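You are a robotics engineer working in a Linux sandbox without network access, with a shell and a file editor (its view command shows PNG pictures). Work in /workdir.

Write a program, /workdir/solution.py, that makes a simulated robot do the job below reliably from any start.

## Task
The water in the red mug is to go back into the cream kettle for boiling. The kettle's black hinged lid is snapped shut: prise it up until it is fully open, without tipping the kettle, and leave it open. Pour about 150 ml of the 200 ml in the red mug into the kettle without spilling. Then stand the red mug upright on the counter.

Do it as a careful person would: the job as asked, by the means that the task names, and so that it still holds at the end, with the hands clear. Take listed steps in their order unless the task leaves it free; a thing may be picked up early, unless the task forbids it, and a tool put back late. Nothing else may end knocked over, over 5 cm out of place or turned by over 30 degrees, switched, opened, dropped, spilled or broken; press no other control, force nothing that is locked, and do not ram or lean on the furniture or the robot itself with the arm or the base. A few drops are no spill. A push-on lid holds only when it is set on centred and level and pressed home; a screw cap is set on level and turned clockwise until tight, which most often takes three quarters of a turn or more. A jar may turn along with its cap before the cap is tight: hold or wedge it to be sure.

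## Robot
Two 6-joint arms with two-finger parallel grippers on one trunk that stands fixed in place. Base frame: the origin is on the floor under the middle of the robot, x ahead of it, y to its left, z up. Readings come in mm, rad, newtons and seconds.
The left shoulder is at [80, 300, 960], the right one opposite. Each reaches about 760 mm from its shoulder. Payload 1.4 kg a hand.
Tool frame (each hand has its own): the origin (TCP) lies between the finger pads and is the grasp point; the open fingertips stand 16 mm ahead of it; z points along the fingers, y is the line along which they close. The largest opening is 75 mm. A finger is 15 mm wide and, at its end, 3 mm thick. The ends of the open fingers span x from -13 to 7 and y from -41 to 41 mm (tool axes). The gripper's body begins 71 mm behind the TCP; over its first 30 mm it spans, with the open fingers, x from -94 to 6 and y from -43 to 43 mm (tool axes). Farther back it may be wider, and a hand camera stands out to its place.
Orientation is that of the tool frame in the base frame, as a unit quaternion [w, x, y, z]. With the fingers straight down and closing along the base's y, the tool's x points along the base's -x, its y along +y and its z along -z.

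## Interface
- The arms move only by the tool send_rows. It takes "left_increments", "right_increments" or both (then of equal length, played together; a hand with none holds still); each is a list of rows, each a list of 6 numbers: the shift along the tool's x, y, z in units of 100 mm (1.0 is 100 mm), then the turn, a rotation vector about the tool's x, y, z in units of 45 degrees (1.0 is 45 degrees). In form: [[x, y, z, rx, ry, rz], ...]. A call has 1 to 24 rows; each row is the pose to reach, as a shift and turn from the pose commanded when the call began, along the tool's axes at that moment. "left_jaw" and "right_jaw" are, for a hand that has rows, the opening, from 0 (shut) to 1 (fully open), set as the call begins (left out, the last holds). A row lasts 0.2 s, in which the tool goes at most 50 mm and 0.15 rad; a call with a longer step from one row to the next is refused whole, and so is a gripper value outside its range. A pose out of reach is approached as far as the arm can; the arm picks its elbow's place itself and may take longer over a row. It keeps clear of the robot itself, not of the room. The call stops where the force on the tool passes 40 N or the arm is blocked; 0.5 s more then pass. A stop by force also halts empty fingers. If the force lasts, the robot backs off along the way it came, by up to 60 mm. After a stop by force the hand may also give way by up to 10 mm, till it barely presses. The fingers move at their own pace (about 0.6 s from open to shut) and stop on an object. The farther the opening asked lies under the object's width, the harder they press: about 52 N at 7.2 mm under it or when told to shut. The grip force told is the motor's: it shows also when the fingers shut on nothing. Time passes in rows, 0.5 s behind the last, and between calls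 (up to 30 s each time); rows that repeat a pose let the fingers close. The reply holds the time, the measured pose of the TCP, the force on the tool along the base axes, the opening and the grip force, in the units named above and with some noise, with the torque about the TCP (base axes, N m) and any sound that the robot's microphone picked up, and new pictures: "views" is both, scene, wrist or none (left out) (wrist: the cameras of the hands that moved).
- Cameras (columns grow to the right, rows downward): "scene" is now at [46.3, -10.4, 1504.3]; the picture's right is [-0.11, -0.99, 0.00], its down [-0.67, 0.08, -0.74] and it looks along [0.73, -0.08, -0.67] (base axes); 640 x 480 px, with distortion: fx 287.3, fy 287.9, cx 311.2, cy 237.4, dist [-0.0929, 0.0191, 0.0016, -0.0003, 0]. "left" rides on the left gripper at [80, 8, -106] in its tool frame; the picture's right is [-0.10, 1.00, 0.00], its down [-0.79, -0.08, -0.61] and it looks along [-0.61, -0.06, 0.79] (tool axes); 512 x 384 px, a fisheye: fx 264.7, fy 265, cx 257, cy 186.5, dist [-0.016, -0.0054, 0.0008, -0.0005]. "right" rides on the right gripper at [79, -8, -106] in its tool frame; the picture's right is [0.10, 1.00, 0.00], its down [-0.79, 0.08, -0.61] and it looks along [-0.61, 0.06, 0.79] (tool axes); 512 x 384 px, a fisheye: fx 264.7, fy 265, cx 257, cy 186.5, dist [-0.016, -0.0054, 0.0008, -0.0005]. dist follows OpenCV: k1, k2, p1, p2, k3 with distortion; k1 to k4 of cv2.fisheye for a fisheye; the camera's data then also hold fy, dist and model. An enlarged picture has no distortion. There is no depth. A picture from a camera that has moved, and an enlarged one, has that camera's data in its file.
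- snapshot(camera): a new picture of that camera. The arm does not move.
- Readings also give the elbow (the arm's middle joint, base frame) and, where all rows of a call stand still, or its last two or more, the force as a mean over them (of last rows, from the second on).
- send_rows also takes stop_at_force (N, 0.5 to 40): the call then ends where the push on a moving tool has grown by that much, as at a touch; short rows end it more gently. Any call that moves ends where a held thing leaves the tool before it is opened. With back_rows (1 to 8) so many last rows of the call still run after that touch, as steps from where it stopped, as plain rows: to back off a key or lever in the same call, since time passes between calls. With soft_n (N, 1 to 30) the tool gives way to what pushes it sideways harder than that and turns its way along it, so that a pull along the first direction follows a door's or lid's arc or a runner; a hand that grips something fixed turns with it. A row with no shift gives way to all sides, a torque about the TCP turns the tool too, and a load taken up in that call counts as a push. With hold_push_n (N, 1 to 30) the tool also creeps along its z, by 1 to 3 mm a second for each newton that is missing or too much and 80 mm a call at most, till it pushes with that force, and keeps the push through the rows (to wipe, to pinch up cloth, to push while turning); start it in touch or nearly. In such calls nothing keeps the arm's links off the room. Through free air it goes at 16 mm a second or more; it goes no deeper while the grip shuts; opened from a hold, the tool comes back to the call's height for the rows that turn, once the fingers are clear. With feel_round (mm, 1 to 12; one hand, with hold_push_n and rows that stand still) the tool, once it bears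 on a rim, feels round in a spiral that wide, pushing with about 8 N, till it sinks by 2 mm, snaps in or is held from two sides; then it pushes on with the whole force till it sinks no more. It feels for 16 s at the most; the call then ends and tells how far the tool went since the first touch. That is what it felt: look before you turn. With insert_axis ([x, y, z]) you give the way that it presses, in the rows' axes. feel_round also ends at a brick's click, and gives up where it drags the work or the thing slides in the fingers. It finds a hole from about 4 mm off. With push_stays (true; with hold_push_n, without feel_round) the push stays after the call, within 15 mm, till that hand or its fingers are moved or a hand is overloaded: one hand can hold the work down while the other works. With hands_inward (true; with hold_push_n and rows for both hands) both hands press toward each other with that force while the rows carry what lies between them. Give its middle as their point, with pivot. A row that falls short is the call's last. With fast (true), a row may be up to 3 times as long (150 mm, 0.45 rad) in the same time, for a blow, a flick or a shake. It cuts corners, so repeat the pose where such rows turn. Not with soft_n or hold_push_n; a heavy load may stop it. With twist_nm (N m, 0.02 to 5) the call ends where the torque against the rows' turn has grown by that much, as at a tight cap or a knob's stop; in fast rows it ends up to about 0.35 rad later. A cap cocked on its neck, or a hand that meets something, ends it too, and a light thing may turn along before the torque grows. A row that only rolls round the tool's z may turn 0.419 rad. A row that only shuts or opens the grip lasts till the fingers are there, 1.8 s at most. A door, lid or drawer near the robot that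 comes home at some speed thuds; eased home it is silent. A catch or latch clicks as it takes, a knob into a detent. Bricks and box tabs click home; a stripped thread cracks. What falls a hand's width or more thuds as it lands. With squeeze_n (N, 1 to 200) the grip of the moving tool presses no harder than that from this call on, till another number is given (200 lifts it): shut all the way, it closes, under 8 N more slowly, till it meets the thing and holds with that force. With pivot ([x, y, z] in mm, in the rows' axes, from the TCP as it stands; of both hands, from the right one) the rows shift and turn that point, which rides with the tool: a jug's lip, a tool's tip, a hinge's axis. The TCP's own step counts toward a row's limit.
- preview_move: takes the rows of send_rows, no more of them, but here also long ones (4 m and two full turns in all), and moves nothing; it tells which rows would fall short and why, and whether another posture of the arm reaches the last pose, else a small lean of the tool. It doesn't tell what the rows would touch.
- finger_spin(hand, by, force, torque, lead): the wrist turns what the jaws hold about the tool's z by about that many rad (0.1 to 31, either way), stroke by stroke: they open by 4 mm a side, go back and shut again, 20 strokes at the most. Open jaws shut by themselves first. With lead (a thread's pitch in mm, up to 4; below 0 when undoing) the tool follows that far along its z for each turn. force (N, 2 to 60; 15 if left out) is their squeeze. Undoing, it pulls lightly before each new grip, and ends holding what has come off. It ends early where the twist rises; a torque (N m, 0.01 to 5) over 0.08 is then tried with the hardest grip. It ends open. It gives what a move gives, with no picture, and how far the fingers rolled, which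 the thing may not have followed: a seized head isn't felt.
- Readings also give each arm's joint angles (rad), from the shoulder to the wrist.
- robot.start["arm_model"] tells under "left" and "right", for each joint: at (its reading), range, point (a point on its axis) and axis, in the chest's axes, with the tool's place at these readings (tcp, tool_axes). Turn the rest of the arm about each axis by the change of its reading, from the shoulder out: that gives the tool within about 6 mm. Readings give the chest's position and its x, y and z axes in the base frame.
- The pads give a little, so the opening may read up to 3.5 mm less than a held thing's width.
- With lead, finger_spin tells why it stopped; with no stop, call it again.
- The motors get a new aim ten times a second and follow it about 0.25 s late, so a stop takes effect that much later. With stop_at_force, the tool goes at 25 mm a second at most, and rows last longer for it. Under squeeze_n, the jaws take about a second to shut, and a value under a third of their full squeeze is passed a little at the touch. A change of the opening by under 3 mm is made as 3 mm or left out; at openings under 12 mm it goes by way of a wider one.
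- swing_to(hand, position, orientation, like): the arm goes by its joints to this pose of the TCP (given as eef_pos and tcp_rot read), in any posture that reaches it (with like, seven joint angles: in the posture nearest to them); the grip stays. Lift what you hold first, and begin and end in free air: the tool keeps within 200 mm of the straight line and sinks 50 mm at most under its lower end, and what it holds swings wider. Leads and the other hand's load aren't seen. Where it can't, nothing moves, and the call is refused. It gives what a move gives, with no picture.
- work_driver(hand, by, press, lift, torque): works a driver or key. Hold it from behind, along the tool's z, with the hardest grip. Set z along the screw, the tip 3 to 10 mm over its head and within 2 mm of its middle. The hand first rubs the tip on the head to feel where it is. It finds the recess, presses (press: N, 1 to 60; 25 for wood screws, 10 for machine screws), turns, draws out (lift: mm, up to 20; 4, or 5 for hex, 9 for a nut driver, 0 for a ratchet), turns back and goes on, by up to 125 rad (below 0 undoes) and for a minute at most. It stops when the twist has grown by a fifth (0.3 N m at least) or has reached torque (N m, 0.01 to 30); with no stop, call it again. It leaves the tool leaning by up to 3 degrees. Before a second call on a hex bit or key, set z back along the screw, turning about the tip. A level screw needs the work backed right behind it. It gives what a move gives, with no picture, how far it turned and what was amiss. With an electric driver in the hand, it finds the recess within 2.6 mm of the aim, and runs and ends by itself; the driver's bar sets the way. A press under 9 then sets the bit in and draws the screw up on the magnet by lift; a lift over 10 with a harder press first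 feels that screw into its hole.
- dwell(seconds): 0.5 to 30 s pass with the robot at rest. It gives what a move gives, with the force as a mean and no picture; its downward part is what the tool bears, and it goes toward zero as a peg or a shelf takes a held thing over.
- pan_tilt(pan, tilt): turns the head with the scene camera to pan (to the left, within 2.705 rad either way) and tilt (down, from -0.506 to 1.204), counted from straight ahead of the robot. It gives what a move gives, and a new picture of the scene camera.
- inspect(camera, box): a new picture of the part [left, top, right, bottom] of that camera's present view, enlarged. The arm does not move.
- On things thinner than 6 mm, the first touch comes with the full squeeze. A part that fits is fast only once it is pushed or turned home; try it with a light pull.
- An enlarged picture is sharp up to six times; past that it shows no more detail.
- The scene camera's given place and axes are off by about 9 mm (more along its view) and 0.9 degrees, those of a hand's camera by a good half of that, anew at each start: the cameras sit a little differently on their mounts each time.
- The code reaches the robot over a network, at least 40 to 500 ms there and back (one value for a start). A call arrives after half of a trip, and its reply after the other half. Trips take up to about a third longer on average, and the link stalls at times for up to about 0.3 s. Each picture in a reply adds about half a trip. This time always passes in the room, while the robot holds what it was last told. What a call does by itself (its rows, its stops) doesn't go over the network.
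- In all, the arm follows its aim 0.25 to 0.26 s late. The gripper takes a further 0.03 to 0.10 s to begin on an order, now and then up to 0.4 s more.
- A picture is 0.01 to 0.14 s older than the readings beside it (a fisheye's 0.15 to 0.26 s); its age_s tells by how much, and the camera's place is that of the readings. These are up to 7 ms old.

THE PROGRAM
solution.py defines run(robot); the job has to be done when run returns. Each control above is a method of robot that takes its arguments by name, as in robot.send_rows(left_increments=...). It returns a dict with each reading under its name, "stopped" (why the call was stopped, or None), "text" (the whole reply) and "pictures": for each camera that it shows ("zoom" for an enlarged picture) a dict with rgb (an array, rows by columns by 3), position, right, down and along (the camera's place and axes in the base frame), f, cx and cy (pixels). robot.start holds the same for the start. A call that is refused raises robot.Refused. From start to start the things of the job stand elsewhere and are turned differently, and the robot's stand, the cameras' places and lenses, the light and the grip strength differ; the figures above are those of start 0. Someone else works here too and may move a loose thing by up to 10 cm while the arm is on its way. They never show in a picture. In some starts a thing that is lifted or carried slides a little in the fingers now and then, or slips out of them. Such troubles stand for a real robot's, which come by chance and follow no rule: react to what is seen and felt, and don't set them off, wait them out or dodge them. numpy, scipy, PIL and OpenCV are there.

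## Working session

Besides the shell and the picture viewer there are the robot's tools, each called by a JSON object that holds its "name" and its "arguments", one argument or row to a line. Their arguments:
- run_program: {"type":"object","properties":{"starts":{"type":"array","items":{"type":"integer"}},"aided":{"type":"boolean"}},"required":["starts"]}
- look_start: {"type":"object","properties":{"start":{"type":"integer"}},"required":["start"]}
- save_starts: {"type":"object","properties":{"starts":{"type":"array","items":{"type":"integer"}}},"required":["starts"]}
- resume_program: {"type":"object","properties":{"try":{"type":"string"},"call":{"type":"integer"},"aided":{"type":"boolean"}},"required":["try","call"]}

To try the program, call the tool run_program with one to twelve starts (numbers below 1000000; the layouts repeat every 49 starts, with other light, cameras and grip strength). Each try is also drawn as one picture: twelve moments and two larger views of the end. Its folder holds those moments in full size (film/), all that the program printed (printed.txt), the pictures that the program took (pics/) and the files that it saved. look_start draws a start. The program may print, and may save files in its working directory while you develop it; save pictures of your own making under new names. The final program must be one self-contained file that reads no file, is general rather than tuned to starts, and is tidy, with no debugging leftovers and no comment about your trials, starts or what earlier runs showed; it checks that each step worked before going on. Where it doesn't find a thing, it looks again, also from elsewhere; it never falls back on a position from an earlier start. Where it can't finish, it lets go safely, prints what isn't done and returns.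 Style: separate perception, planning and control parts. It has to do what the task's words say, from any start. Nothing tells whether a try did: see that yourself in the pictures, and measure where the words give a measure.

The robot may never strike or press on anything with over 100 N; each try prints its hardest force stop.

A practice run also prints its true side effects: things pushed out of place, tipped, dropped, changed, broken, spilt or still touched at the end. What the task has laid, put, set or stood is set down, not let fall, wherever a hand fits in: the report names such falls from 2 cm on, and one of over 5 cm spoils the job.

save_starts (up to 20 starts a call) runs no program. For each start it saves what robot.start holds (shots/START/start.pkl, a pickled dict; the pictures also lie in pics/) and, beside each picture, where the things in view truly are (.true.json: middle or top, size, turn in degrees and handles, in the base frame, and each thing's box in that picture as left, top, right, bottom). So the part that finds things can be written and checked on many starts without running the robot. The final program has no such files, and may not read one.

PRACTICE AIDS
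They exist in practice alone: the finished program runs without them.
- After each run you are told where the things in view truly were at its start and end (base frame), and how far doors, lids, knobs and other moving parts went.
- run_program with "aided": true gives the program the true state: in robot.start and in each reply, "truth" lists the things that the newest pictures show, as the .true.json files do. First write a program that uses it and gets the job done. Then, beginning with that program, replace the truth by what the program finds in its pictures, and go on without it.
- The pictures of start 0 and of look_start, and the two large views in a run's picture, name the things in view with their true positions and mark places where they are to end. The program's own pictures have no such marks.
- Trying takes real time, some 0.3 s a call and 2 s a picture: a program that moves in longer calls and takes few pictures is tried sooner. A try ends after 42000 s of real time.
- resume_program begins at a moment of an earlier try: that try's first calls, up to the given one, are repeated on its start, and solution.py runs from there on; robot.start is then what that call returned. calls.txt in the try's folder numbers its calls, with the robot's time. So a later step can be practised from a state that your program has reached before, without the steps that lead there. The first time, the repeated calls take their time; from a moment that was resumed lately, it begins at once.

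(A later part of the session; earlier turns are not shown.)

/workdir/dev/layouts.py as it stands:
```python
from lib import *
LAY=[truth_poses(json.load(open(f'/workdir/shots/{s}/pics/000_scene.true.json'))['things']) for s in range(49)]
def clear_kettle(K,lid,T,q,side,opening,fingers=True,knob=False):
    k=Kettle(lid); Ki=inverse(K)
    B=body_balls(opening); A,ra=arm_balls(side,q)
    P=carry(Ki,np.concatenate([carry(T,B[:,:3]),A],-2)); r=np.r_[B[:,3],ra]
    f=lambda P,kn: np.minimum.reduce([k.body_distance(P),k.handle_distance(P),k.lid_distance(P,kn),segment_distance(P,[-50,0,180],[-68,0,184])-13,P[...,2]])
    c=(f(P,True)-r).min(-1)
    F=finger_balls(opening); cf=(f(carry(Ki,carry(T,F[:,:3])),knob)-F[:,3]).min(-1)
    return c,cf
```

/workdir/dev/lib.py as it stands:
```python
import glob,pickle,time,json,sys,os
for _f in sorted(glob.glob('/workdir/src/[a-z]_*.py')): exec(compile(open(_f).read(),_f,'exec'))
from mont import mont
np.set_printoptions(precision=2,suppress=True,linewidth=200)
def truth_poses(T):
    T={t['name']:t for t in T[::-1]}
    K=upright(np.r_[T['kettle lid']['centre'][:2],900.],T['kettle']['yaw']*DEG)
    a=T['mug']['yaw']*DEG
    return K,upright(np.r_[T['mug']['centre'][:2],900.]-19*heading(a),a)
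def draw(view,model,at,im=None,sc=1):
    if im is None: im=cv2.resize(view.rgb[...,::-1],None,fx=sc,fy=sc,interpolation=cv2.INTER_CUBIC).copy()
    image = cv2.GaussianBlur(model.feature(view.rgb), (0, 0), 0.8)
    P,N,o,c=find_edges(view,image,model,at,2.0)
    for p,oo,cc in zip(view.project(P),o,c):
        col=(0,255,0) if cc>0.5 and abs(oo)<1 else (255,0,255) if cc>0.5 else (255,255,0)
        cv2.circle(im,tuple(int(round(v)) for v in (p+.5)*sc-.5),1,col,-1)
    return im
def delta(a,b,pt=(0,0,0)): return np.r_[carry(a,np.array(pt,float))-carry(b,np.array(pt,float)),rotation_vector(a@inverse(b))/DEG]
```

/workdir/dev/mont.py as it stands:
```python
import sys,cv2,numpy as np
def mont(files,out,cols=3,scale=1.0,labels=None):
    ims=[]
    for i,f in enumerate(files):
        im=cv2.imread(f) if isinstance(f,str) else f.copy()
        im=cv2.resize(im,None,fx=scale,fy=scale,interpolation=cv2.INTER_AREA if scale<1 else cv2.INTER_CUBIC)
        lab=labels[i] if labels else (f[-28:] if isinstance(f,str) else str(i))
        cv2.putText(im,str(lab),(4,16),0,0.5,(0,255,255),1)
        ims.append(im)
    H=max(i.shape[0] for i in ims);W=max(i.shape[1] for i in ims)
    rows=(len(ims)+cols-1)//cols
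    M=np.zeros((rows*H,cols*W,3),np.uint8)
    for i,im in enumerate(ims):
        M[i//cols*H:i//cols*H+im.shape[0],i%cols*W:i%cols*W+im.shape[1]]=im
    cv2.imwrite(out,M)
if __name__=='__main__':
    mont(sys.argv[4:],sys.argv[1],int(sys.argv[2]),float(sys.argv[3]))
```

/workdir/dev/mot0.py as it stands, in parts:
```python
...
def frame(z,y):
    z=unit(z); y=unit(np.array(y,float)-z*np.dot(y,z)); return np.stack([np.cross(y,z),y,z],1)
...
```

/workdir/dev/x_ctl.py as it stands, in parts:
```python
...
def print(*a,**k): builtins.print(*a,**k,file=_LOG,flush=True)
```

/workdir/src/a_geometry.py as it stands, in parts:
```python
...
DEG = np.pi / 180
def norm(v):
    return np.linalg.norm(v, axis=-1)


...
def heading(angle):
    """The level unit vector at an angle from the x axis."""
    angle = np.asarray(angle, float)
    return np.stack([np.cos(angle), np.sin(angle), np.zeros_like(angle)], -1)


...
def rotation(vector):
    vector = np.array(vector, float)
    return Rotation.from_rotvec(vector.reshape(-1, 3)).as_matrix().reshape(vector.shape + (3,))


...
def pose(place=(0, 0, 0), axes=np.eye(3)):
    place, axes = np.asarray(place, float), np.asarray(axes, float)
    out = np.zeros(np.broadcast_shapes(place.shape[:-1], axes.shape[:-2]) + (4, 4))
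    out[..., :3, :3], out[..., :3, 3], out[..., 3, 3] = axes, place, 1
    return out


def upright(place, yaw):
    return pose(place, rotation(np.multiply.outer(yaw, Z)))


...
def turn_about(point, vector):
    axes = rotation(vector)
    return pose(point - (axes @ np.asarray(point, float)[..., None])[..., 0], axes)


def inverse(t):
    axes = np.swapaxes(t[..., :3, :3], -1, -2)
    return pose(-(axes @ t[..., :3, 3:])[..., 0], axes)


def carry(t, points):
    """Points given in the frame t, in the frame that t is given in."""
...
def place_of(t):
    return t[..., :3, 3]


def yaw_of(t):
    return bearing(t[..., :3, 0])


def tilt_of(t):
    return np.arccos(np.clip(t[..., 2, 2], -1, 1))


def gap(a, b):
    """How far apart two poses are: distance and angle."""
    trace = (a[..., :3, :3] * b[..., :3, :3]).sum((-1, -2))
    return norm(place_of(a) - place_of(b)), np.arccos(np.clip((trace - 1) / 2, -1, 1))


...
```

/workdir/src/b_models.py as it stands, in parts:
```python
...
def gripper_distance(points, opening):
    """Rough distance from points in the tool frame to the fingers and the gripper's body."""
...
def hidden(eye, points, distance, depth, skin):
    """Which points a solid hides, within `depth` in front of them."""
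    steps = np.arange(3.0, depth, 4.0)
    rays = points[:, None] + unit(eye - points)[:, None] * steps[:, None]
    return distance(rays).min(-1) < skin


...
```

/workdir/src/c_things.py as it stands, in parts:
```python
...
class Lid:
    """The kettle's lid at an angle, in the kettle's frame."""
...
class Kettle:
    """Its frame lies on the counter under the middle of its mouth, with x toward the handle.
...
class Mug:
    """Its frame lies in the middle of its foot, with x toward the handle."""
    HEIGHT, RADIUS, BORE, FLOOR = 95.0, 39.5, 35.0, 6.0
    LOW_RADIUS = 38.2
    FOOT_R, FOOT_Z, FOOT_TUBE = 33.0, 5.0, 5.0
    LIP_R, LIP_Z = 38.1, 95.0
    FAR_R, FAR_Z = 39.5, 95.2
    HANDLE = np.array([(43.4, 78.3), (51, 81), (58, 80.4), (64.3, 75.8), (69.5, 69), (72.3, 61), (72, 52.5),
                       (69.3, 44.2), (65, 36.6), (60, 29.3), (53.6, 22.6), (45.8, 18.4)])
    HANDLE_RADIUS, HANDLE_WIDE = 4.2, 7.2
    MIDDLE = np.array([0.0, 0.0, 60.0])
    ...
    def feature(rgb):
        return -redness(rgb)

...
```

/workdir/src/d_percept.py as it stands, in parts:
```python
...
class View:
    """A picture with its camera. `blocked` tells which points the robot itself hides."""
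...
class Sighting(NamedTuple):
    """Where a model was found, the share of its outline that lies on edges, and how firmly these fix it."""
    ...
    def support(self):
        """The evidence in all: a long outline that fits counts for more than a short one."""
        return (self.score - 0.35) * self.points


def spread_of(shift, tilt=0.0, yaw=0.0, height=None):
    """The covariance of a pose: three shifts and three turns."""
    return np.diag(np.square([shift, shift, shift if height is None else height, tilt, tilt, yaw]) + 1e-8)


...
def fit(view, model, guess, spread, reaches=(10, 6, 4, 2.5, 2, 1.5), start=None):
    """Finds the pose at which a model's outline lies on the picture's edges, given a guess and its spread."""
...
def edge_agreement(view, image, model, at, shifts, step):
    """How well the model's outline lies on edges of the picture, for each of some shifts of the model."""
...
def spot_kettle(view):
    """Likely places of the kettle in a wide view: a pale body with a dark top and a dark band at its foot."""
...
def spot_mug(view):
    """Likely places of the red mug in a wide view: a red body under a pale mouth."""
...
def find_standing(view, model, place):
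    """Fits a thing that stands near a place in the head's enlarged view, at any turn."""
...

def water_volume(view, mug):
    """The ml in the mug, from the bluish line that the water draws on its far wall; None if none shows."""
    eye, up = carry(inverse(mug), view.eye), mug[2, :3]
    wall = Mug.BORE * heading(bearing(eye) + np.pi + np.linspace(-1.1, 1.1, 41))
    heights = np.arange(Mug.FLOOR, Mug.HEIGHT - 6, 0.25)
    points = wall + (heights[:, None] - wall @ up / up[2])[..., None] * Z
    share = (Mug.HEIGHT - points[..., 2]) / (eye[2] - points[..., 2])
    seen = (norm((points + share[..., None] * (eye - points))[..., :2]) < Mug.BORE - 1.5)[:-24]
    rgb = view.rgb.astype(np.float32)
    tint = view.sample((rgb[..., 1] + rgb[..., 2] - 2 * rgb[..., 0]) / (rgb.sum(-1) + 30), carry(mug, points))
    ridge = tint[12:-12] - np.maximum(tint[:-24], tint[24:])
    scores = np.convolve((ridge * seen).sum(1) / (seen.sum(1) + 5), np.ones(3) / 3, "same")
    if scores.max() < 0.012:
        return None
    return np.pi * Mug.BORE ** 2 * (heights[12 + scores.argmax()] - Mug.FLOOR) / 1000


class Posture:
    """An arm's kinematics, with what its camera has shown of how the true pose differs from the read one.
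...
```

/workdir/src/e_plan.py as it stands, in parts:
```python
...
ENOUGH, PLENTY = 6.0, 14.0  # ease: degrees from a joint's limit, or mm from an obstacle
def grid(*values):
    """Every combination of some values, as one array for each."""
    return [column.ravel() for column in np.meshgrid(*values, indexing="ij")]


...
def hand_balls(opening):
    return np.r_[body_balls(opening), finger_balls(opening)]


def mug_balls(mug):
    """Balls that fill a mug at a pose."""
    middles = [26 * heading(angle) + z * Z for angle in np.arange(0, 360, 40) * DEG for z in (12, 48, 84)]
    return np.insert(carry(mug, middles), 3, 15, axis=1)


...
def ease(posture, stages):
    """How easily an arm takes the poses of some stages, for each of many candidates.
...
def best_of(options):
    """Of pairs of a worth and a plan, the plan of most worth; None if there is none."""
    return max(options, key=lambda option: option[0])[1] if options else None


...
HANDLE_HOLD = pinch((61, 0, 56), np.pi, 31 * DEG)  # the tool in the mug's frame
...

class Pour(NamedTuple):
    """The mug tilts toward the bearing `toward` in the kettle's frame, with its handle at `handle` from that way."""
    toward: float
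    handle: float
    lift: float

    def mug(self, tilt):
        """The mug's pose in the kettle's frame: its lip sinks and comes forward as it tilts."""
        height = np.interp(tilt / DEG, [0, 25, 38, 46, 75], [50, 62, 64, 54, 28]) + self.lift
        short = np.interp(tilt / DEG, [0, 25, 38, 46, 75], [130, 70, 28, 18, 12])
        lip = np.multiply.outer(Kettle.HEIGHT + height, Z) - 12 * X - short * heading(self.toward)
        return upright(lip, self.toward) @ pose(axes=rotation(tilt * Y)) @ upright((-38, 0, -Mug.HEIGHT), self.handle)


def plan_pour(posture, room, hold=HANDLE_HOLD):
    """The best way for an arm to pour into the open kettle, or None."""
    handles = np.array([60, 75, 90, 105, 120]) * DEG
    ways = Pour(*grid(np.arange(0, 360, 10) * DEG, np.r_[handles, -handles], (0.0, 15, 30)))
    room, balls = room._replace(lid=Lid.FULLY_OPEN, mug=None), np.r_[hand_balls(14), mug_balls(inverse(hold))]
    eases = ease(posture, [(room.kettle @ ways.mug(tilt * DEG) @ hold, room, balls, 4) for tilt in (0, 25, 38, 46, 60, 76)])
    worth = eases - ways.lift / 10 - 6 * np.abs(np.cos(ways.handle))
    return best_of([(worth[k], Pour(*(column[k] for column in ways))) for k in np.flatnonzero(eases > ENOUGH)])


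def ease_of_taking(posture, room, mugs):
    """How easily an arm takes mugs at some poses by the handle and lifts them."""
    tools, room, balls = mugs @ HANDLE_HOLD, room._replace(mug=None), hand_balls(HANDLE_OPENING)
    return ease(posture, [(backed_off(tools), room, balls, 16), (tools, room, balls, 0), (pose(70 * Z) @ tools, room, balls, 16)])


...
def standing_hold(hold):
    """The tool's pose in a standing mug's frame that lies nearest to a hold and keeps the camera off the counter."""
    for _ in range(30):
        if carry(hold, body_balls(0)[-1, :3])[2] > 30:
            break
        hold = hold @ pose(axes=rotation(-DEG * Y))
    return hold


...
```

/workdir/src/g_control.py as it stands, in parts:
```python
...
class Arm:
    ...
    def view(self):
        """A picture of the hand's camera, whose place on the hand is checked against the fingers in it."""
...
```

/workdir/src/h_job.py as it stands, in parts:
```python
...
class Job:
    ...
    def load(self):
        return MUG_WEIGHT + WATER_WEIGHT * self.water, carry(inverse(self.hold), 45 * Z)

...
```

View /workdir/out/v1.png

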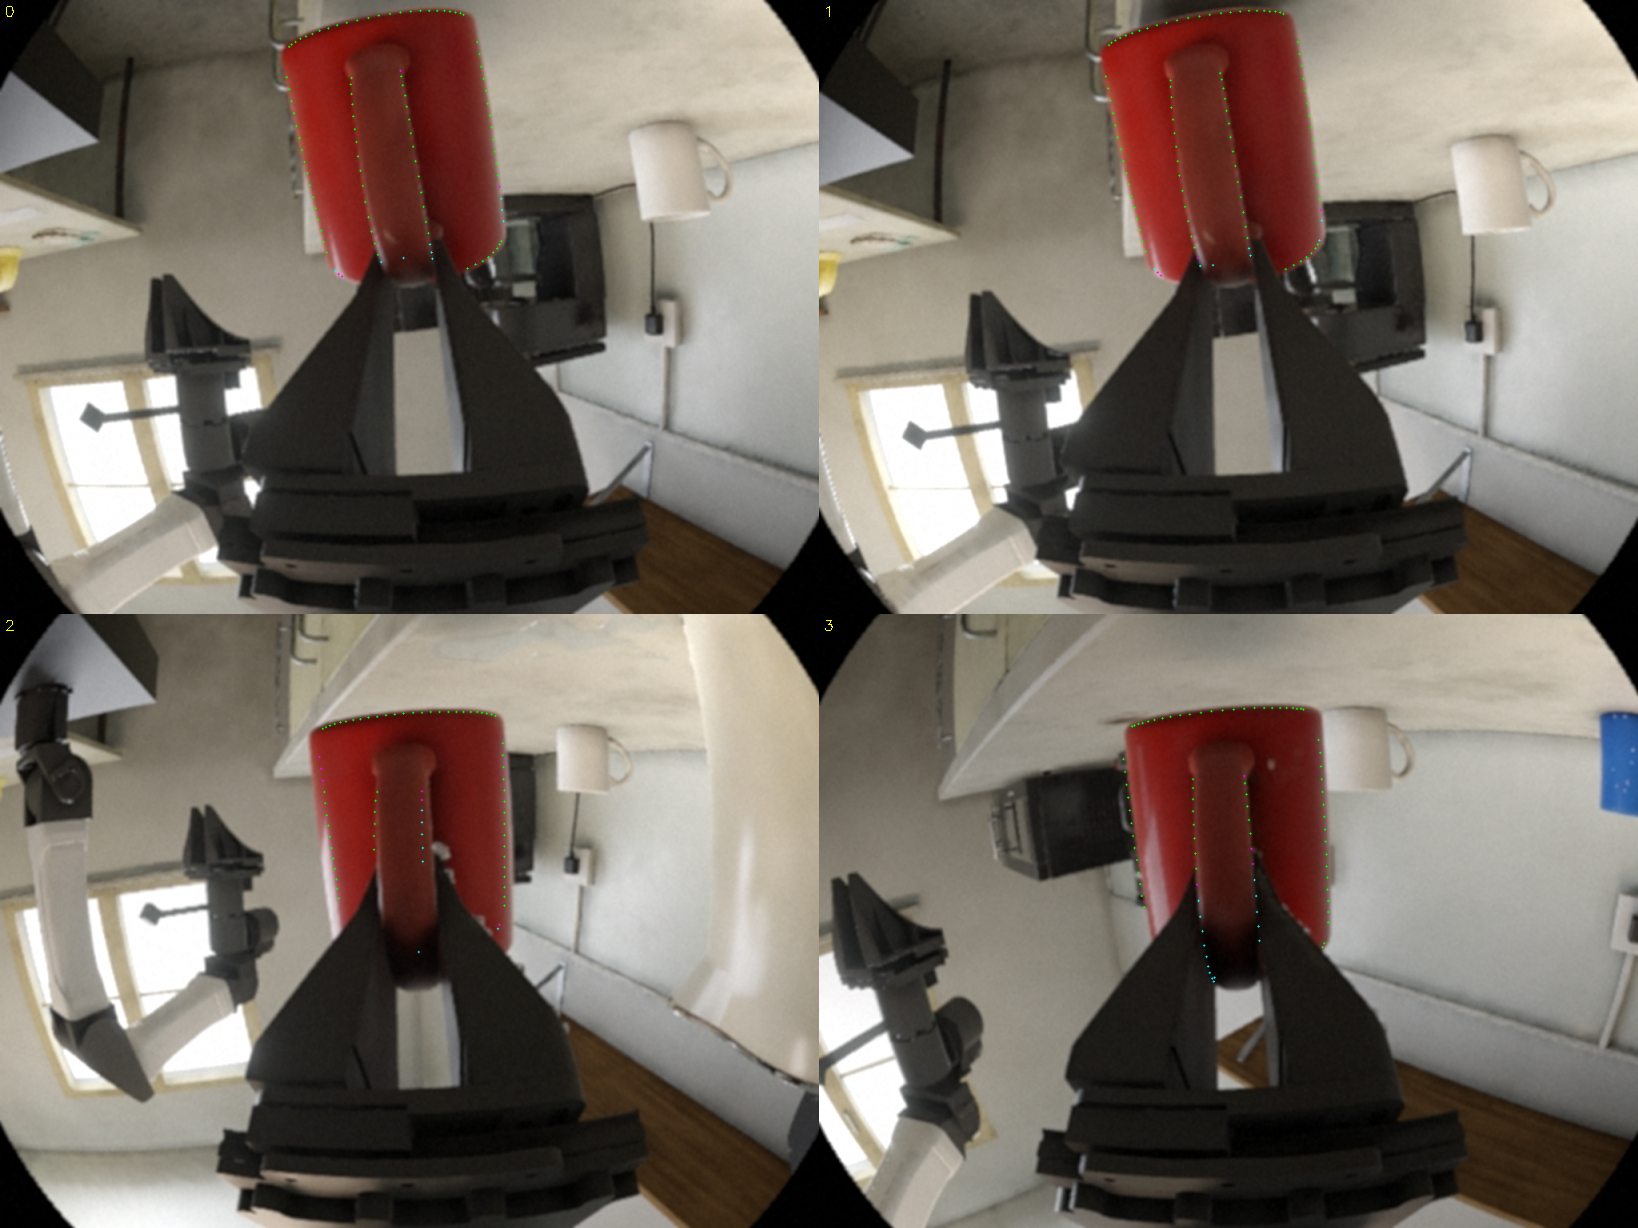

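```bash
cd /workdir; cat dev/p1.py; cat > dev/w7.py <<'EOF'
from lib import *
np.set_printoptions(precision=1)
def mkview(e,blocked=None):
    v=View.__new__(View); v.__dict__.update(e['view']); v.rgb=e['rgb']; v.blocked=blocked; return v
def find_held(view, tool, hold):
    expected = tool @ inverse(hold)
    x, y, z = tool[:3, :3].T
    ways = np.array([np.r_[10 * x, 0, 0, 0], np.r_[6 * z, 0, 0, 0], 0.25 * np.r_[np.cross(y, carry(expected, Mug.MIDDLE) - place_of(tool)), y]])
    steady = spread_of(1, 0.02, 0.02)
    same = fit(view, Mug(), expected, steady + ways.T @ ways / 50, (3, 2, 1.5, 1.5))
    starts = [tool @ pose(slide * X, rotation(droop * DEG * Y)) @ inverse(hold) for slide in (0, 12, 24) for droop in (-10, 0, 10, 20, 30)]
    slid = max((fit(view, Mug(), expected, steady + ways.T @ ways, (8, 6, 4, 2.5, 2, 1.5), start) for start in starts), key=Sighting.support)
    return same,slid
ims=[]
for r in sys.argv[1:]:
    D=pickle.load(open(r+'/log.pkl','rb')); L=D['looks']; hold=None
    tools=[]
    for s in D['sent']:
        P=Posture(s['side']); P.state=s['state']; tools.append(P.tool(s['q']))
    tools=np.array(tools); W=np.array([s['load'][0] for s in D['sent']])
    prev=None
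    for e in L:
        if 'tag' in e or e['model']!='Mug' or not e['view']['fisheye']: continue
        cam=inverse(tools)@e['view']['pose']
        if prev is None: ref=pose((80,0,-106))
        d=norm(place_of(cam)-place_of(ref if prev is None else prev))+(0 if prev is None else 200*gap(cam,prev)[1]); i=d.argmin(); 
        if prev is None and d[i]>15: continue
        tool=tools[i]; prev=cam[i] if prev is None else prev
        if d[i]>15: prev=None; continue
        tool=e['view']['pose']@inverse(prev)
        old=inverse(e['found'])@tool
        if W[i]==0: hold=old; continue
        v=mkview(e,lambda eye,p: hidden(carry(inverse(tool),eye),carry(inverse(tool),p),lambda x: gripper_distance(x,13),400,3))
        t=time.time(); same,slid=find_held(v,tool,hold); t=time.time()-t
        best=slid if slid.support()>same.support()+4 else same
        print(r[9:],round(e['clock']),'old',round(e['score'],2),delta(old,HANDLE_HOLD),'same',round(same.support()),delta(inverse(same.pose)@tool,HANDLE_HOLD),'slid',round(slid.support()),delta(inverse(slid.pose)@tool,HANDLE_HOLD),'*' if best is slid else ' ','tilt',round(tilt_of(best.pose)/DEG,1),e['truth']['mug']['tilt'],round(t,2))
        hold=inverse(best.pose)@tool
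        if r.endswith('12') and e['clock']>330: ims.append(draw(v,Mug(),best.pose,sc=2))
mont(ims,'out/v1.png',2,0.8)
EOF
dev/r w7 runs/020_start12 runs/020_start17 runs/020_start36
```

```text
from layouts import *
ek=[];em=[]
for s,(K,M) in enumerate(LAY):
    st=pickle.load(open(f'shots/{s}/start.pkl','rb')); v=View(st['pictures']['scene']); t=time.time()
    k=spot_kettle(v); m=spot_mug(v)
    dk=[int(norm(p-place_of(K))) for p in k]; dm=[int(norm(p-place_of(M))) for p in m]
    if not dk or not dm or dk[0]>35 or dm[0]>35: print(s,dk,dm)
print('t',time.time()-t)
ims=[]
for f in sorted(glob.glob('runs/008_*/log.pkl')):
    L=pickle.load(open(f,'rb')); K,M=truth_poses(L['truth']); v=View(L['scene']); t=time.time()
    vk=View(L['kettle']); a=find_standing(vk,Kettle(0.),spot_kettle(v)[0]); b=find_standing(vk,Kettle(Lid.FULLY_OPEN),spot_kettle(v)[0]); c=find_standing(vk,Kettle(),spot_kettle(v)[0]); vm=View(L['mug']); m=find_standing(vm,Mug(),spot_mug(v)[0])
    print(f[5:16],np.round([a.score,b.score,c.score],2),delta(a.pose,K)[[0,1,2,5]],round(delta(c.pose,K)[5]),lid_angle(vk,c.pose)/DEG,round(m.score,2),delta(m.pose,M)[[0,1,2,5]],water_volume(vm,m.pose),round(time.time()-t,1))
    ims.append(draw(vm,Mug(),m.pose))
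for f in sorted(glob.glob('runs/018_*/log.pkl')):
    for e in pickle.load(open(f,'rb')):
        if 'zoom' in e:
            a=e['T']['mug']['yaw']*DEG; M=upright(np.r_[e['T']['mug']['centre'][:2],900.]-19*heading(a),a); vm=View(e['zoom']); m=search(vm,Mug(),M,spread_of(20,.02,.1),30); m=find_standing(vm,Mug(),place_of(m.pose)); print(f[5:16],round(m.score,2),delta(m.pose,M)[[0,1,2,5]],water_volume(vm,m.pose))
for s in (17,12):
    for e in pickle.load(open(f'runs/014_start{s}/log.pkl','rb')):
        if 'open' in e:
            t=e['T']['kettle']; K=upright(np.r_[t['centre'][:2],900.]-28.5*heading(t['yaw']*DEG),t['yaw']*DEG); v=View(e['open']); r=search(v,Kettle(Lid.FULLY_OPEN),K,spread_of(20,.02,.1),30); print(r.score,lid_angle(v,r.pose)/DEG,delta(r.pose,K)); ims.insert(0,draw(v,Kettle(Lid.FULLY_OPEN),r.pose))
mont(ims[:2],'out/v1.png',2,1.1)
start12 177 old 0.3 [-0.4 -2.1  0.3  0.4  2.5  0.8] same -6 [ 3.6 -2.1  3.2 -0.3  0.6  0.1] slid 42 [10.  -0.9 27.1 -4.  25.5  0.2] * tilt 24.4 29 0.62
start12 180 old 0.25 [ -0.3   1.    7.6 -10.4  -0.8  -2.1] same 46 [10.  -0.7 27.1 -4.2 25.5  0.2] slid 49 [ 9.8 -0.7 27.3 -4.2 25.3  0.2]   tilt 24.1 28 0.6
start12 269 old 0.79 [ 0.1 -1.6  3.4  0.8  7.5 -1.1] same 27 [ 2.4 -1.6  5.2  0.2  5.5 -0.8] slid 30 [ 0.2 -1.6  3.3  0.8  7.6 -1.2]   tilt 4.4 11 0.62
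start12 276 old 0.83 [-0.1 -1.4  3.4  0.5  7.4 -1. ] same 35 [ 0.5 -1.5  3.7  0.5  7.3 -1. ] slid 35 [ 0.1 -1.4  3.4  0.5  7.5 -1. ]   tilt 1.4 3 0.61
start12 285 old 0.8 [ 0.1 -1.1  3.5  2.1 10.4 -2.2] same 34 [ 0.  -1.   3.9  1.9  9.9 -2. ] slid 34 [ 0.2  0.3  3.6  2.  10.3 -0.9]   tilt 23.2 25 0.63
start12 296 old 0.74 [ 3.  -1.6  3.4  2.4 11.3 -1.8] same 28 [ 0.9 -1.3  3.5  2.3 10.8 -2.1] slid 29 [ 3.  -1.6  3.1  2.4 11.7 -1.9]   tilt 36.9 38 0.63
start12 310 old 0.76 [ 1.1 -1.4  3.   2.5 11.6 -2.1] same 30 [ 1.  -1.3  3.3  2.3 11.1 -2.2] slid 31 [  4.8  -0.8 -12.1   3.4  26.2  -1.5]   tilt 55.4 57 0.65
start12 320 old 0.77 [-0.1 -1.3  3.2  2.4 10.9 -2.3] same 31 [ 0.5 -1.2  3.2  2.3 11.  -2.3] slid 33 [ 0.1 -1.2  3.3  2.3 10.9 -2.3]   tilt 65.9 67 0.62
start12 325 old 0.79 [-0.6 -1.2  3.4  2.4 10.6 -2.3] same 31 [ 0.2 -1.1  3.4  2.3 10.8 -2.3] slid 33 [ 0.  -1.1  3.3  2.3 10.8 -2.3]   tilt 70.6 71 0.62
start12 348 old 0.74 [11.3 -3.3  3.6  1.3 16.5 -3.4] same 19 [ 1.  -1.3  4.4  2.4 14.1 -3.5] slid 33 [12.6 -4.  -5.2  1.8 24.2 -3.6] * tilt 13.7 8 0.59
start12 358 old 0.79 [-3.8 -0.7  2.7 -0.3 17.8  0.8] same 20 [12.8 -3.9 -3.7  1.4 24.4 -3.5] slid 31 [24.4 -1.4 -3.9  1.5 24.2 -2.7] * tilt 7.5 7 0.55
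start17 99 old 0.91 [-3.5 -0.1  2.5  0.6  7.3 -0.2] same 42 [-2.1 -0.4  3.3  0.3  6.5 -0.4] slid 42 [-3.4 -0.1  2.4  0.5  7.4 -0.3]   tilt 7.1 11 0.6
start17 105 old 0.88 [-2.8  0.3  2.3  0.1  7.7  0. ] same 41 [-2.7  0.2  2.5  0.1  7.6 -0. ] slid 41 [-2.6  0.2  2.4  0.1  7.8  0. ]   tilt 0.0 2 0.65
start17 112 old 0.78 [-1.1  0.2  2.4  0.6  8.2  0.4] same 32 [-1.5  0.2  2.5  0.6  8.   0.4] slid 33 [-1.2  0.2  2.4  0.5  8.3  0.3]   tilt 23.4 24 0.6
start17 118 old 0.82 [-2.9  0.3  2.5  0.3  7.6  0.2] same 35 [-2.4  0.3  2.5  0.4  7.9  0.3] slid 35 [-2.3  0.3  2.4  0.4  8.   0.3]   tilt 37.8 38 0.62
start17 128 old 0.87 [-1.8 -0.5  2.4  0.5  8.3 -0.3] same 39 [-1.9 -0.3  2.5  0.4  8.  -0.2] slid 40 [-1.7 -0.4  2.4  0.4  8.2 -0.2]   tilt 55.4 56 0.62
start17 136 old 0.9 [-2.4 -0.3  2.3  0.6  8.2 -0.3] same 41 [-2.2 -0.4  2.4  0.6  8.2 -0.3] slid 42 [-2.3 -0.3  2.4  0.6  8.2 -0.3]   tilt 66.2 67 0.63
start17 139 old 0.85 [-2.8 -0.1  2.5  0.2  7.7 -0.4] same 38 [-2.6 -0.1  2.5  0.3  7.8 -0.4] slid 39 [-2.6 -0.1  2.7  0.4  7.8 -0.3]   tilt 71.8 72 0.64
start17 159 old 0.74 [-1.3 -0.6  2.2  0.3  8.5 -0.9] same 32 [-2.1 -0.4  2.4  0.4  8.  -0.6] slid 33 [-1.2 -0.6  2.3  0.3  8.5 -0.8]   tilt 0.0 2 0.65
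start17 168 old 0.87 [-3.1 -0.2  2.4  0.1  7.6 -0.4] same 39 [-2.6 -0.2  2.4  0.2  7.8 -0.4] slid 39 [-2.8 -0.1  2.7  0.2  7.6 -0.3]   tilt 0.0 1 0.63
start36 192 old 0.91 [-1.2  1.3  2.9 -0.   6.1  0.3] same 38 [0.1 1.3 3.5 0.1 5.7 0.4] slid 42 [-1.3  1.1  3.9 -0.1  5.6  0.1] * tilt 5.9 10 0.62
start36 198 old 0.92 [-2.3  1.   2.3  0.   8.3  0.6] same 41 [-2.2  0.9  2.6 -0.   8.   0.6] slid 41 [-2.3  0.9  2.3  0.   8.4  0.6]   tilt 0.2 4 0.57
start36 205 old 0.9 [-1.9  1.   2.5  0.3  8.3  0.7] same 40 [-1.9  1.   2.7  0.3  8.1  0.6] slid 40 [-1.9  0.9  2.6  0.3  8.2  0.7]   tilt 23.3 20 0.58
start36 211 old 0.89 [-1.9  1.   2.4  0.7  8.4  0.9] same 39 [-1.9  0.9  2.6  0.7  8.3  0.9] slid 39 [-1.9  0.9  2.5  0.7  8.3  0.9]   tilt 37.2 38 0.57
start36 221 old 0.88 [-2.5  1.   2.4  0.5  8.4  0.8] same 39 [-2.4  0.9  2.5  0.4  8.4  0.8] slid 39 [-2.6  0.9  2.4  0.5  8.5  0.8]   tilt 56.2 56 0.58
start36 228 old 0.89 [-2.   1.   2.5  0.4  8.4  0.9] same 38 [-2.1  0.9  2.5  0.4  8.4  0.8] slid 40 [-2.1  1.   2.6  0.4  8.4  0.9]   tilt 65.2 65 0.59
start36 232 old 0.9 [-2.5  1.   2.6  0.4  8.2  0.7] same 39 [-2.2  0.9  2.6  0.4  8.3  0.7] slid 40 [-2.2  0.9  2.6  0.4  8.3  0.8]   tilt 70.4 70 0.58
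start36 253 old 0.9 [-1.7  1.3  2.1  1.9  9.8 -1.5] same 40 [-1.8  1.3  2.3  1.8  9.5 -1.4] slid 40 [-1.7  1.3  2.1  1.8  9.8 -1.3]   tilt 0.0 1 0.58
start36 262 old 0.92 [-0.8  1.6  2.1  1.8 10.  -1. ] same 42 [-0.9  1.5  2.2  1.8  9.8 -1. ] slid 42 [-0.8  1.6  2.1  1.8 10.  -1. ]   tilt 0.0 3 0.6
```

```bash
cd /workdir; python3 - <<'EOF'
import re
def sub(f,a,b):
    s=open(f).read(); assert s.count(a)==1,(f,a,s.count(a)); open(f,'w').write(s.replace(a,b))
sub('src/c_things.py','HEIGHT, RADIUS, BORE, FLOOR = 95.0, 39.5, 35.0, 6.0','HEIGHT, RADIUS, BORE, FLOOR = 95.0, 39.5, 35.5, 7.5')
sub('src/d_percept.py','''def water_volume(view, mug):''','''def find_held(view, mug, pads):
    """Fits a held mug near a pose; if it is not there, also where it would be had it swung and slid between the pads."""
    model, spread = Mug(), spread_of(3, 0.04, 0.04)
    sightings = [fit(view, model, mug, spread, (4, 2.5, 2, 1.5))]
    if sightings[0].score < 0.75:
        guesses = [pose(-slide * mug[:3, 2]) @ turn_about(pads, -droop * DEG * mug[:3, 1]) @ mug
                   for slide in range(0, 31, 5) for droop in range(-12, 33, 4)]
        image = model.feature(view.rgb)
        scores = [edge_agreement(view, image, model, guess, np.zeros((1, 3)), 4.0)[0] for guess in guesses]
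        sightings += [fit(view, model, guesses[k], spread, (4, 2.5, 2, 1.5)) for k in np.argsort(scores)[-3:]]
    return max(sightings, key=lambda sighting: sighting.support() - 0.2 * gap(sighting.pose, mug)[0])


def water_volume(view, mug):''')
s=open('dev/w7.py').read()
s=s[:s.index('def find_held')]+s[s.index('ims=[]'):]
s=s.replace("same,slid=find_held(v,tool,hold)","same=slid=find_held(v,tool@inverse(hold),carry(tool,(-8,0,-18)))").replace("'same',round(same.support()),delta(inverse(same.pose)@tool,HANDLE_HOLD),'slid',round(slid.support())","'new',round(slid.score,2)")
open('dev/w7.py','w').write(s)
EOF
dev/r w7 runs/020_start12 runs/020_start17 runs/020_start36
cat > dev/w8.py <<'EOF'
from layouts import *
for f in sorted(glob.glob('runs/008_*/log.pkl')):
    L=pickle.load(open(f,'rb')); K,M=truth_poses(L['truth']); v=View(L['scene'])
    vk=View(L['kettle']); a=find_standing(vk,Kettle(0.),spot_kettle(v)[0]); b=find_standing(vk,Kettle(Lid.FULLY_OPEN),spot_kettle(v)[0]); vm=View(L['mug']); m=find_standing(vm,Mug(),spot_mug(v)[0])
    print(f[5:16],round(yaw_of(K)/DEG),round(a.support()),round(b.support()),round(water_volume(vm,m.pose)))
EOF
dev/r w8; dev/r w4 runs/020_start17 runs/020_start12 runs/020_start36
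```

```text
start12 177 old 0.3 [-0.4 -2.1  0.3  0.4  2.5  0.8] new 0.8 [ 7.2 -0.1 30.2 -4.7 21.8  0.1] * tilt 20.9 29 0.59
start12 180 old 0.25 [ -0.3   1.    7.6 -10.4  -0.8  -2.1] new 0.82 [ 9.4 -0.6 27.8 -4.3 24.8  0.2] * tilt 23.4 28 0.03
start12 269 old 0.79 [ 0.1 -1.6  3.4  0.8  7.5 -1.1] new 0.76 [ 0.4 -1.6  3.6  0.9  7.3 -1.2] * tilt 6.2 11 0.55
start12 276 old 0.83 [-0.1 -1.4  3.4  0.5  7.4 -1. ] new 0.82 [ 0.3 -1.5  3.4  0.6  7.6 -1. ] * tilt 1.2 3 0.03
start12 285 old 0.8 [ 0.1 -1.1  3.5  2.1 10.4 -2.2] new 0.79 [-0.3 -1.   4.   2.   9.7 -2.1] * tilt 23.1 25 0.02
start12 296 old 0.74 [ 3.  -1.6  3.4  2.4 11.3 -1.8] new 0.74 [ 1.4 -1.3  4.   2.2 10.2 -2. ] * tilt 37.0 38 0.53
start12 310 old 0.76 [ 1.1 -1.4  3.   2.5 11.6 -2.1] new 0.76 [ 1.3 -1.3  4.   2.2 10.2 -2. ] * tilt 55.6 57 0.51
start12 320 old 0.77 [-0.1 -1.3  3.2  2.4 10.9 -2.3] new 0.75 [ 0.2 -1.1  3.4  2.2 10.8 -2.3] * tilt 66.0 67 0.03
start12 325 old 0.79 [-0.6 -1.2  3.4  2.4 10.6 -2.3] new 0.77 [-0.1 -1.1  3.4  2.4 10.7 -2.3] * tilt 70.6 71 0.02
start12 348 old 0.74 [11.3 -3.3  3.6  1.3 16.5 -3.4] new 0.69 [ 8.4 -2.5  5.6  0.8 13.8 -3.3] * tilt 4.2 8 0.57
start12 358 old 0.79 [-3.8 -0.7  2.7 -0.3 17.8  0.8] new 0.61 [11.4 -3.3  5.   1.3 16.7 -3.5] * tilt 1.0 7 0.58
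start17 99 old 0.91 [-3.5 -0.1  2.5  0.6  7.3 -0.2] new 0.9 [-3.9 -0.   4.3  0.5  4.6 -0.1] * tilt 5.2 11 0.58
start17 105 old 0.88 [-2.8  0.3  2.3  0.1  7.7  0. ] new 0.88 [-3.1  0.2  2.8  0.2  7.1  0. ] * tilt 0.0 2 0.03
start17 112 old 0.78 [-1.1  0.2  2.4  0.6  8.2  0.4] new 0.79 [-0.9  0.2  2.6  0.6  8.1  0.5] * tilt 23.4 24 0.03
start17 118 old 0.82 [-2.9  0.3  2.5  0.3  7.6  0.2] new 0.81 [-2.6  0.3  2.5  0.4  7.8  0.3] * tilt 37.8 38 0.03
start17 128 old 0.87 [-1.8 -0.5  2.4  0.5  8.3 -0.3] new 0.87 [-1.7 -0.4  2.6  0.4  8.  -0.2] * tilt 55.4 56 0.03
start17 136 old 0.9 [-2.4 -0.3  2.3  0.6  8.2 -0.3] new 0.88 [-2.3 -0.3  2.4  0.6  8.2 -0.3] * tilt 66.2 67 0.03
start17 139 old 0.85 [-2.8 -0.1  2.5  0.2  7.7 -0.4] new 0.85 [-2.6 -0.1  2.5  0.2  7.8 -0.4] * tilt 71.8 72 0.03
start17 159 old 0.74 [-1.3 -0.6  2.2  0.3  8.5 -0.9] new 0.78 [-3.1 -0.3  3.7  0.5  6.  -0.3] * tilt 0.8 2 0.58
start17 168 old 0.87 [-3.1 -0.2  2.4  0.1  7.6 -0.4] new 0.87 [-3.  -0.1  2.8  0.1  7.2 -0.3] * tilt 1.6 1 0.03
start36 192 old 0.91 [-1.2  1.3  2.9 -0.   6.1  0.3] new 0.89 [-1.7  1.2  4.4 -0.1  4.1  0.1] * tilt 4.3 10 0.03
start36 198 old 0.92 [-2.3  1.   2.3  0.   8.3  0.6] new 0.94 [-2.5  0.9  2.9  0.   7.5  0.5] * tilt 0.0 4 0.02
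start36 205 old 0.9 [-1.9  1.   2.5  0.3  8.3  0.7] new 0.9 [-2.   0.9  2.7  0.3  8.   0.7] * tilt 23.4 20 0.03
start36 211 old 0.89 [-1.9  1.   2.4  0.7  8.4  0.9] new 0.87 [-1.9  0.9  2.6  0.7  8.3  0.9] * tilt 37.1 38 0.03
start36 221 old 0.88 [-2.5  1.   2.4  0.5  8.4  0.8] new 0.88 [-2.5  0.9  2.5  0.4  8.4  0.8] * tilt 56.2 56 0.03
start36 228 old 0.89 [-2.   1.   2.5  0.4  8.4  0.9] new 0.88 [-2.1  1.   2.6  0.4  8.3  0.8] * tilt 65.2 65 0.02
start36 232 old 0.9 [-2.5  1.   2.6  0.4  8.2  0.7] new 0.89 [-2.3  0.9  2.6  0.4  8.3  0.7] * tilt 70.4 70 0.02
start36 253 old 0.9 [-1.7  1.3  2.1  1.9  9.8 -1.5] new 0.9 [-1.7  1.2  2.3  1.9  9.5 -1.5] * tilt 0.0 1 0.02
start36 262 old 0.92 [-0.8  1.6  2.1  1.8 10.  -1. ] new 0.92 [-0.8  1.5  2.2  1.8  9.9 -1. ] * tilt 0.0 3 0.02
008_start0/ 127 109 73 202
008_start1/ 115 123 65 198
008_start12 55 89 52 199
008_start13 103 101 61 199
008_start18 -173 105 49 203
008_start29 -149 101 41 197
008_start3/ 88 113 61 200
008_start4/ -78 99 66 197
008_start5/ -89 112 58 196
008_start6/ -87 107 73 197
008_start7/ -2 71 26 201
008_start9/ 77 111 60 198
runs/020_start17 161.6 30.68373909807066 1.1061331489207449 2 (480, 640, 3) 0.45519468807540236
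runs/020_start12 351.7 30.68373909807066 2.2210193902884097 3 (480, 640, 3) 0.45090135194032827
runs/020_start36 256.8 38.60212338144373 1.584183828868443 1 (480, 640, 3) 0.46237767382838457
```

```bash
cd /workdir; cat > dev/ed.py <<'EOF'
def sub(f,a,b):
    f='/workdir/'+f; s=open(f).read(); assert s.count(a)==1,(f,a,s.count(a)); open(f,'w').write(s.replace(a,b))
def between(f,a,b,new):
    f='/workdir/'+f; s=open(f).read(); assert s.count(a)==1,(f,a,s.count(a)); i=s.index(a); j=s.index(b,i) if b else len(s); open(f,'w').write(s[:i]+new+s[j:])
EOF
cd dev; python3 - <<'EOF'
from ed import *
sub('src/d_percept.py','''    model, spread = Mug(), spread_of(3, 0.04, 0.04)
''','''    swing = 0.15 * np.r_[np.cross(mug[:3, 1], carry(mug, Mug.MIDDLE) - pads), mug[:3, 1]]
    model, spread = Mug(), spread_of(2, 0.03, 0.03) + np.outer(swing, swing)
''')
between('src/e_plan.py','class Pour(NamedTuple):','def ease_of_taking','''class Pour(NamedTuple):
    """The mug tilts toward the bearing `toward` in the kettle's frame, with its handle at `handle` from that way.

    Its lip keeps `shy` from the middle of the mouth, away from the lid, and `lift` over the lowest way.
    """
    toward: float
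    handle: float
    shy: float
    lift: float

    def mug(self, tilt):
        """The mug's pose in the kettle's frame. The lip goes well in, since a thin stream runs back under the mug."""
        ahead = np.interp(tilt / DEG, [0, 25, 38, 50], [-130, -60, -12, 4])
        height = np.interp(tilt / DEG, [0, 25, 38, 50, 60, 75], [56, 72, 84, 70, 53, 32]) + self.lift
        lip = np.multiply.outer(Kettle.HEIGHT + height, Z) - np.multiply.outer(self.shy, X) + ahead * heading(self.toward)
        return upright(lip, self.toward) @ pose(axes=rotation(tilt * Y)) @ upright((-38, 0, -Mug.HEIGHT), self.handle)


def plan_pour(posture, room, hold=HANDLE_HOLD):
    """The best way for an arm to pour into the open kettle, or None."""
    handles = np.array([60, 75, 90, 105, 120]) * DEG
    ways = Pour(*grid(np.arange(0, 360, 10) * DEG, np.r_[handles, -handles], (10.0, 16, 22), (0.0, 12, 24)))
    room, balls = room._replace(lid=Lid.FULLY_OPEN, mug=None), np.r_[hand_balls(14), mug_balls(inverse(hold))]
    eases = ease(posture, [(room.kettle @ ways.mug(tilt * DEG) @ hold, room, balls, 3) for tilt in (0, 25, 38, 50, 60, 74)])
    worth = eases - ways.lift / 5 - ways.shy / 3 - 6 * np.abs(np.cos(ways.handle))
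    return best_of([(worth[k], Pour(*(column[k] for column in ways))) for k in np.flatnonzero(eases > ENOUGH)])


''')
sub('src/e_plan.py','hold = hold @ pose(axes=rotation(-DEG * Y))','hold = hold @ pose(axes=rotation(DEG * Y))')
EOF
cd ..; cat dev/q1.py dev/layouts.py; dev/r w7 runs/020_start12 runs/020_start17 | cut -c1-140
```

```text
from layouts import *
P={h:Posture(h) for h in SIDE}
ang=lambda T: round(yaw_of(T)/DEG)
for s in (map(int,sys.argv[1:]) if sys.argv[1:] else range(49)):
    K,M=LAY[s]; t=time.time(); room=Room(K,0.,M,M[0,3]+70); out=f'{s:2d} K{place_of(K)[:2].astype(int)} {ang(K):4d}'
    for k in range(3):
        if workable(P,room): break
        sl=plan_kettle_turn(P,room)
        if sl is None: print(out,'NO TURN'); break
        out+=f' TURN {sl.side[0]} {ang(sl.goal)} dx{sl.goal[0,3]-K[0,3]:.0f}'; room=room._replace(kettle=sl.goal)
    p=plan_prise(P,room); out+=f' | prise {p.side[0]} {p.skew/DEG:.0f} {p.face} '
    room=room._replace(lid=Lid.FULLY_OPEN); pp={h:plan_pour(P[h],room) for h in SIDE}; pr=[h for h in pp if pp[h]]
    out+='| pour '+' '.join(f'{h[0]} {wrap(pp[h].toward+yaw_of(room.kettle))/DEG:.0f} {pp[h].handle/DEG:.0f} {pp[h].lift:.0f}' for h in pr)+f' | M{place_of(M)[:2].astype(int)} {ang(M)}'
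    for k in range(4):
        e={h:ease_of_taking(P[h],room,room.mug[None])[0] for h in pr}; h=max(e,key=e.get)
        if e[h]>8: out+=f' take {h[0]} {e[h]:.0f}'; break
        sl=plan_mug_slide(P,room,pr)
        if sl is None: out+=' NO SLIDE'; break
        out+=f' slide {sl.side[0]} {(place_of(sl.goal)-place_of(room.mug))[:2].astype(int)} {ang(sl.goal)} p{np.arcsin(-sl.hold[2,2])/DEG:.0f}'; room=room._replace(mug=sl.goal)
    print(out,round(time.time()-t,1),flush=True)
from lib import *
LAY=[truth_poses(json.load(open(f'/workdir/shots/{s}/pics/000_scene.true.json'))['things']) for s in range(49)]
def clear_kettle(K,lid,T,q,side,opening,fingers=True,knob=False):
    k=Kettle(lid); Ki=inverse(K)
    B=body_balls(opening); A,ra=arm_balls(side,q)
    P=carry(Ki,np.concatenate([carry(T,B[:,:3]),A],-2)); r=np.r_[B[:,3],ra]
    f=lambda P,kn: np.minimum.reduce([k.body_distance(P),k.handle_distance(P),k.lid_distance(P,kn),segment_distance(P,[-50,0,180],[-68,0,184])-13,P[...,2]])
    c=(f(P,True)-r).min(-1)
    F=finger_balls(opening); cf=(f(carry(Ki,carry(T,F[:,:3])),knob)-F[:,3]).min(-1)
    return c,cf
start12 177 old 0.3 [-0.4 -2.1  0.3  0.4  2.5  0.8] new 0.81 [10.  -0.8 28.1 -4.1 24.6  0.2] * tilt 23.5 29 0.6
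start12 180 old 0.25 [ -0.3   1.    7.6 -10.4  -0.8  -2.1] new 0.8 [ 9.8 -0.7 27.3 -4.2 25.3  0.2] * tilt 23.9 28 0.03
start12 269 old 0.79 [ 0.1 -1.6  3.4  0.8  7.5 -1.1] new 0.76 [ 0.9 -1.6  3.3  0.8  7.8 -1.2] * tilt 6.7 11 0.03
start12 276 old 0.83 [-0.1 -1.4  3.4  0.5  7.4 -1. ] new 0.82 [ 0.4 -1.5  3.3  0.5  7.6 -1. ] * tilt 1.1 3 0.03
start12 285 old 0.8 [ 0.1 -1.1  3.5  2.1 10.4 -2.2] new 0.8 [ 0.  -1.   3.7  2.  10.1 -2.1] * tilt 23.2 25 0.03
start12 296 old 0.74 [ 3.  -1.6  3.4  2.4 11.3 -1.8] new 0.74 [ 1.5 -1.3  3.8  2.2 10.6 -2. ] * tilt 37.0 38 0.58
start12 310 old 0.76 [ 1.1 -1.4  3.   2.5 11.6 -2.1] new 0.76 [ 1.4 -1.2  4.3  2.1  9.9 -2. ] * tilt 55.6 57 0.59
start12 320 old 0.77 [-0.1 -1.3  3.2  2.4 10.9 -2.3] new 0.75 [ 0.4 -1.2  3.3  2.2 10.9 -2.2] * tilt 66.0 67 0.03
start12 325 old 0.79 [-0.6 -1.2  3.4  2.4 10.6 -2.3] new 0.76 [ 0.  -1.1  3.4  2.3 10.8 -2.3] * tilt 70.6 71 0.03
start12 348 old 0.74 [11.3 -3.3  3.6  1.3 16.5 -3.4] new 0.66 [ 0.  -1.4  3.1  0.6 15.9 -0.6] * tilt 5.8 8 0.59
start12 358 old 0.79 [-3.8 -0.7  2.7 -0.3 17.8  0.8] new 0.76 [-2.5 -0.8  3.2 -0.3 17.4  0.8] * tilt 2.0 7 0.59
start17 99 old 0.91 [-3.5 -0.1  2.5  0.6  7.3 -0.2] new 0.91 [-2.9 -0.2  2.3  0.4  7.7 -0.4] * tilt 8.3 11 0.03
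start17 105 old 0.88 [-2.8  0.3  2.3  0.1  7.7  0. ] new 0.88 [-2.8  0.3  2.3  0.1  7.8  0. ] * tilt 0.0 2 0.03
start17 112 old 0.78 [-1.1  0.2  2.4  0.6  8.2  0.4] new 0.77 [-1.1  0.1  2.4  0.6  8.3  0.4] * tilt 23.4 24 0.03
start17 118 old 0.82 [-2.9  0.3  2.5  0.3  7.6  0.2] new 0.82 [-2.5  0.3  2.5  0.3  7.8  0.3] * tilt 37.8 38 0.03
start17 128 old 0.87 [-1.8 -0.5  2.4  0.5  8.3 -0.3] new 0.87 [-1.8 -0.4  2.5  0.5  8.1 -0.2] * tilt 55.3 56 0.03
start17 136 old 0.9 [-2.4 -0.3  2.3  0.6  8.2 -0.3] new 0.88 [-2.3 -0.3  2.3  0.6  8.3 -0.3] * tilt 66.2 67 0.03
start17 139 old 0.85 [-2.8 -0.1  2.5  0.2  7.7 -0.4] new 0.85 [-2.6 -0.1  2.6  0.2  7.7 -0.4] * tilt 71.8 72 0.03
start17 159 old 0.74 [-1.3 -0.6  2.2  0.3  8.5 -0.9] new 0.76 [-1.9 -0.5  2.4  0.4  8.1 -0.6] * tilt 0.0 2 0.03
start17 168 old 0.87 [-3.1 -0.2  2.4  0.1  7.6 -0.4] new 0.87 [-2.6 -0.2  2.4  0.1  7.8 -0.3] * tilt 0.6 1 0.03
```

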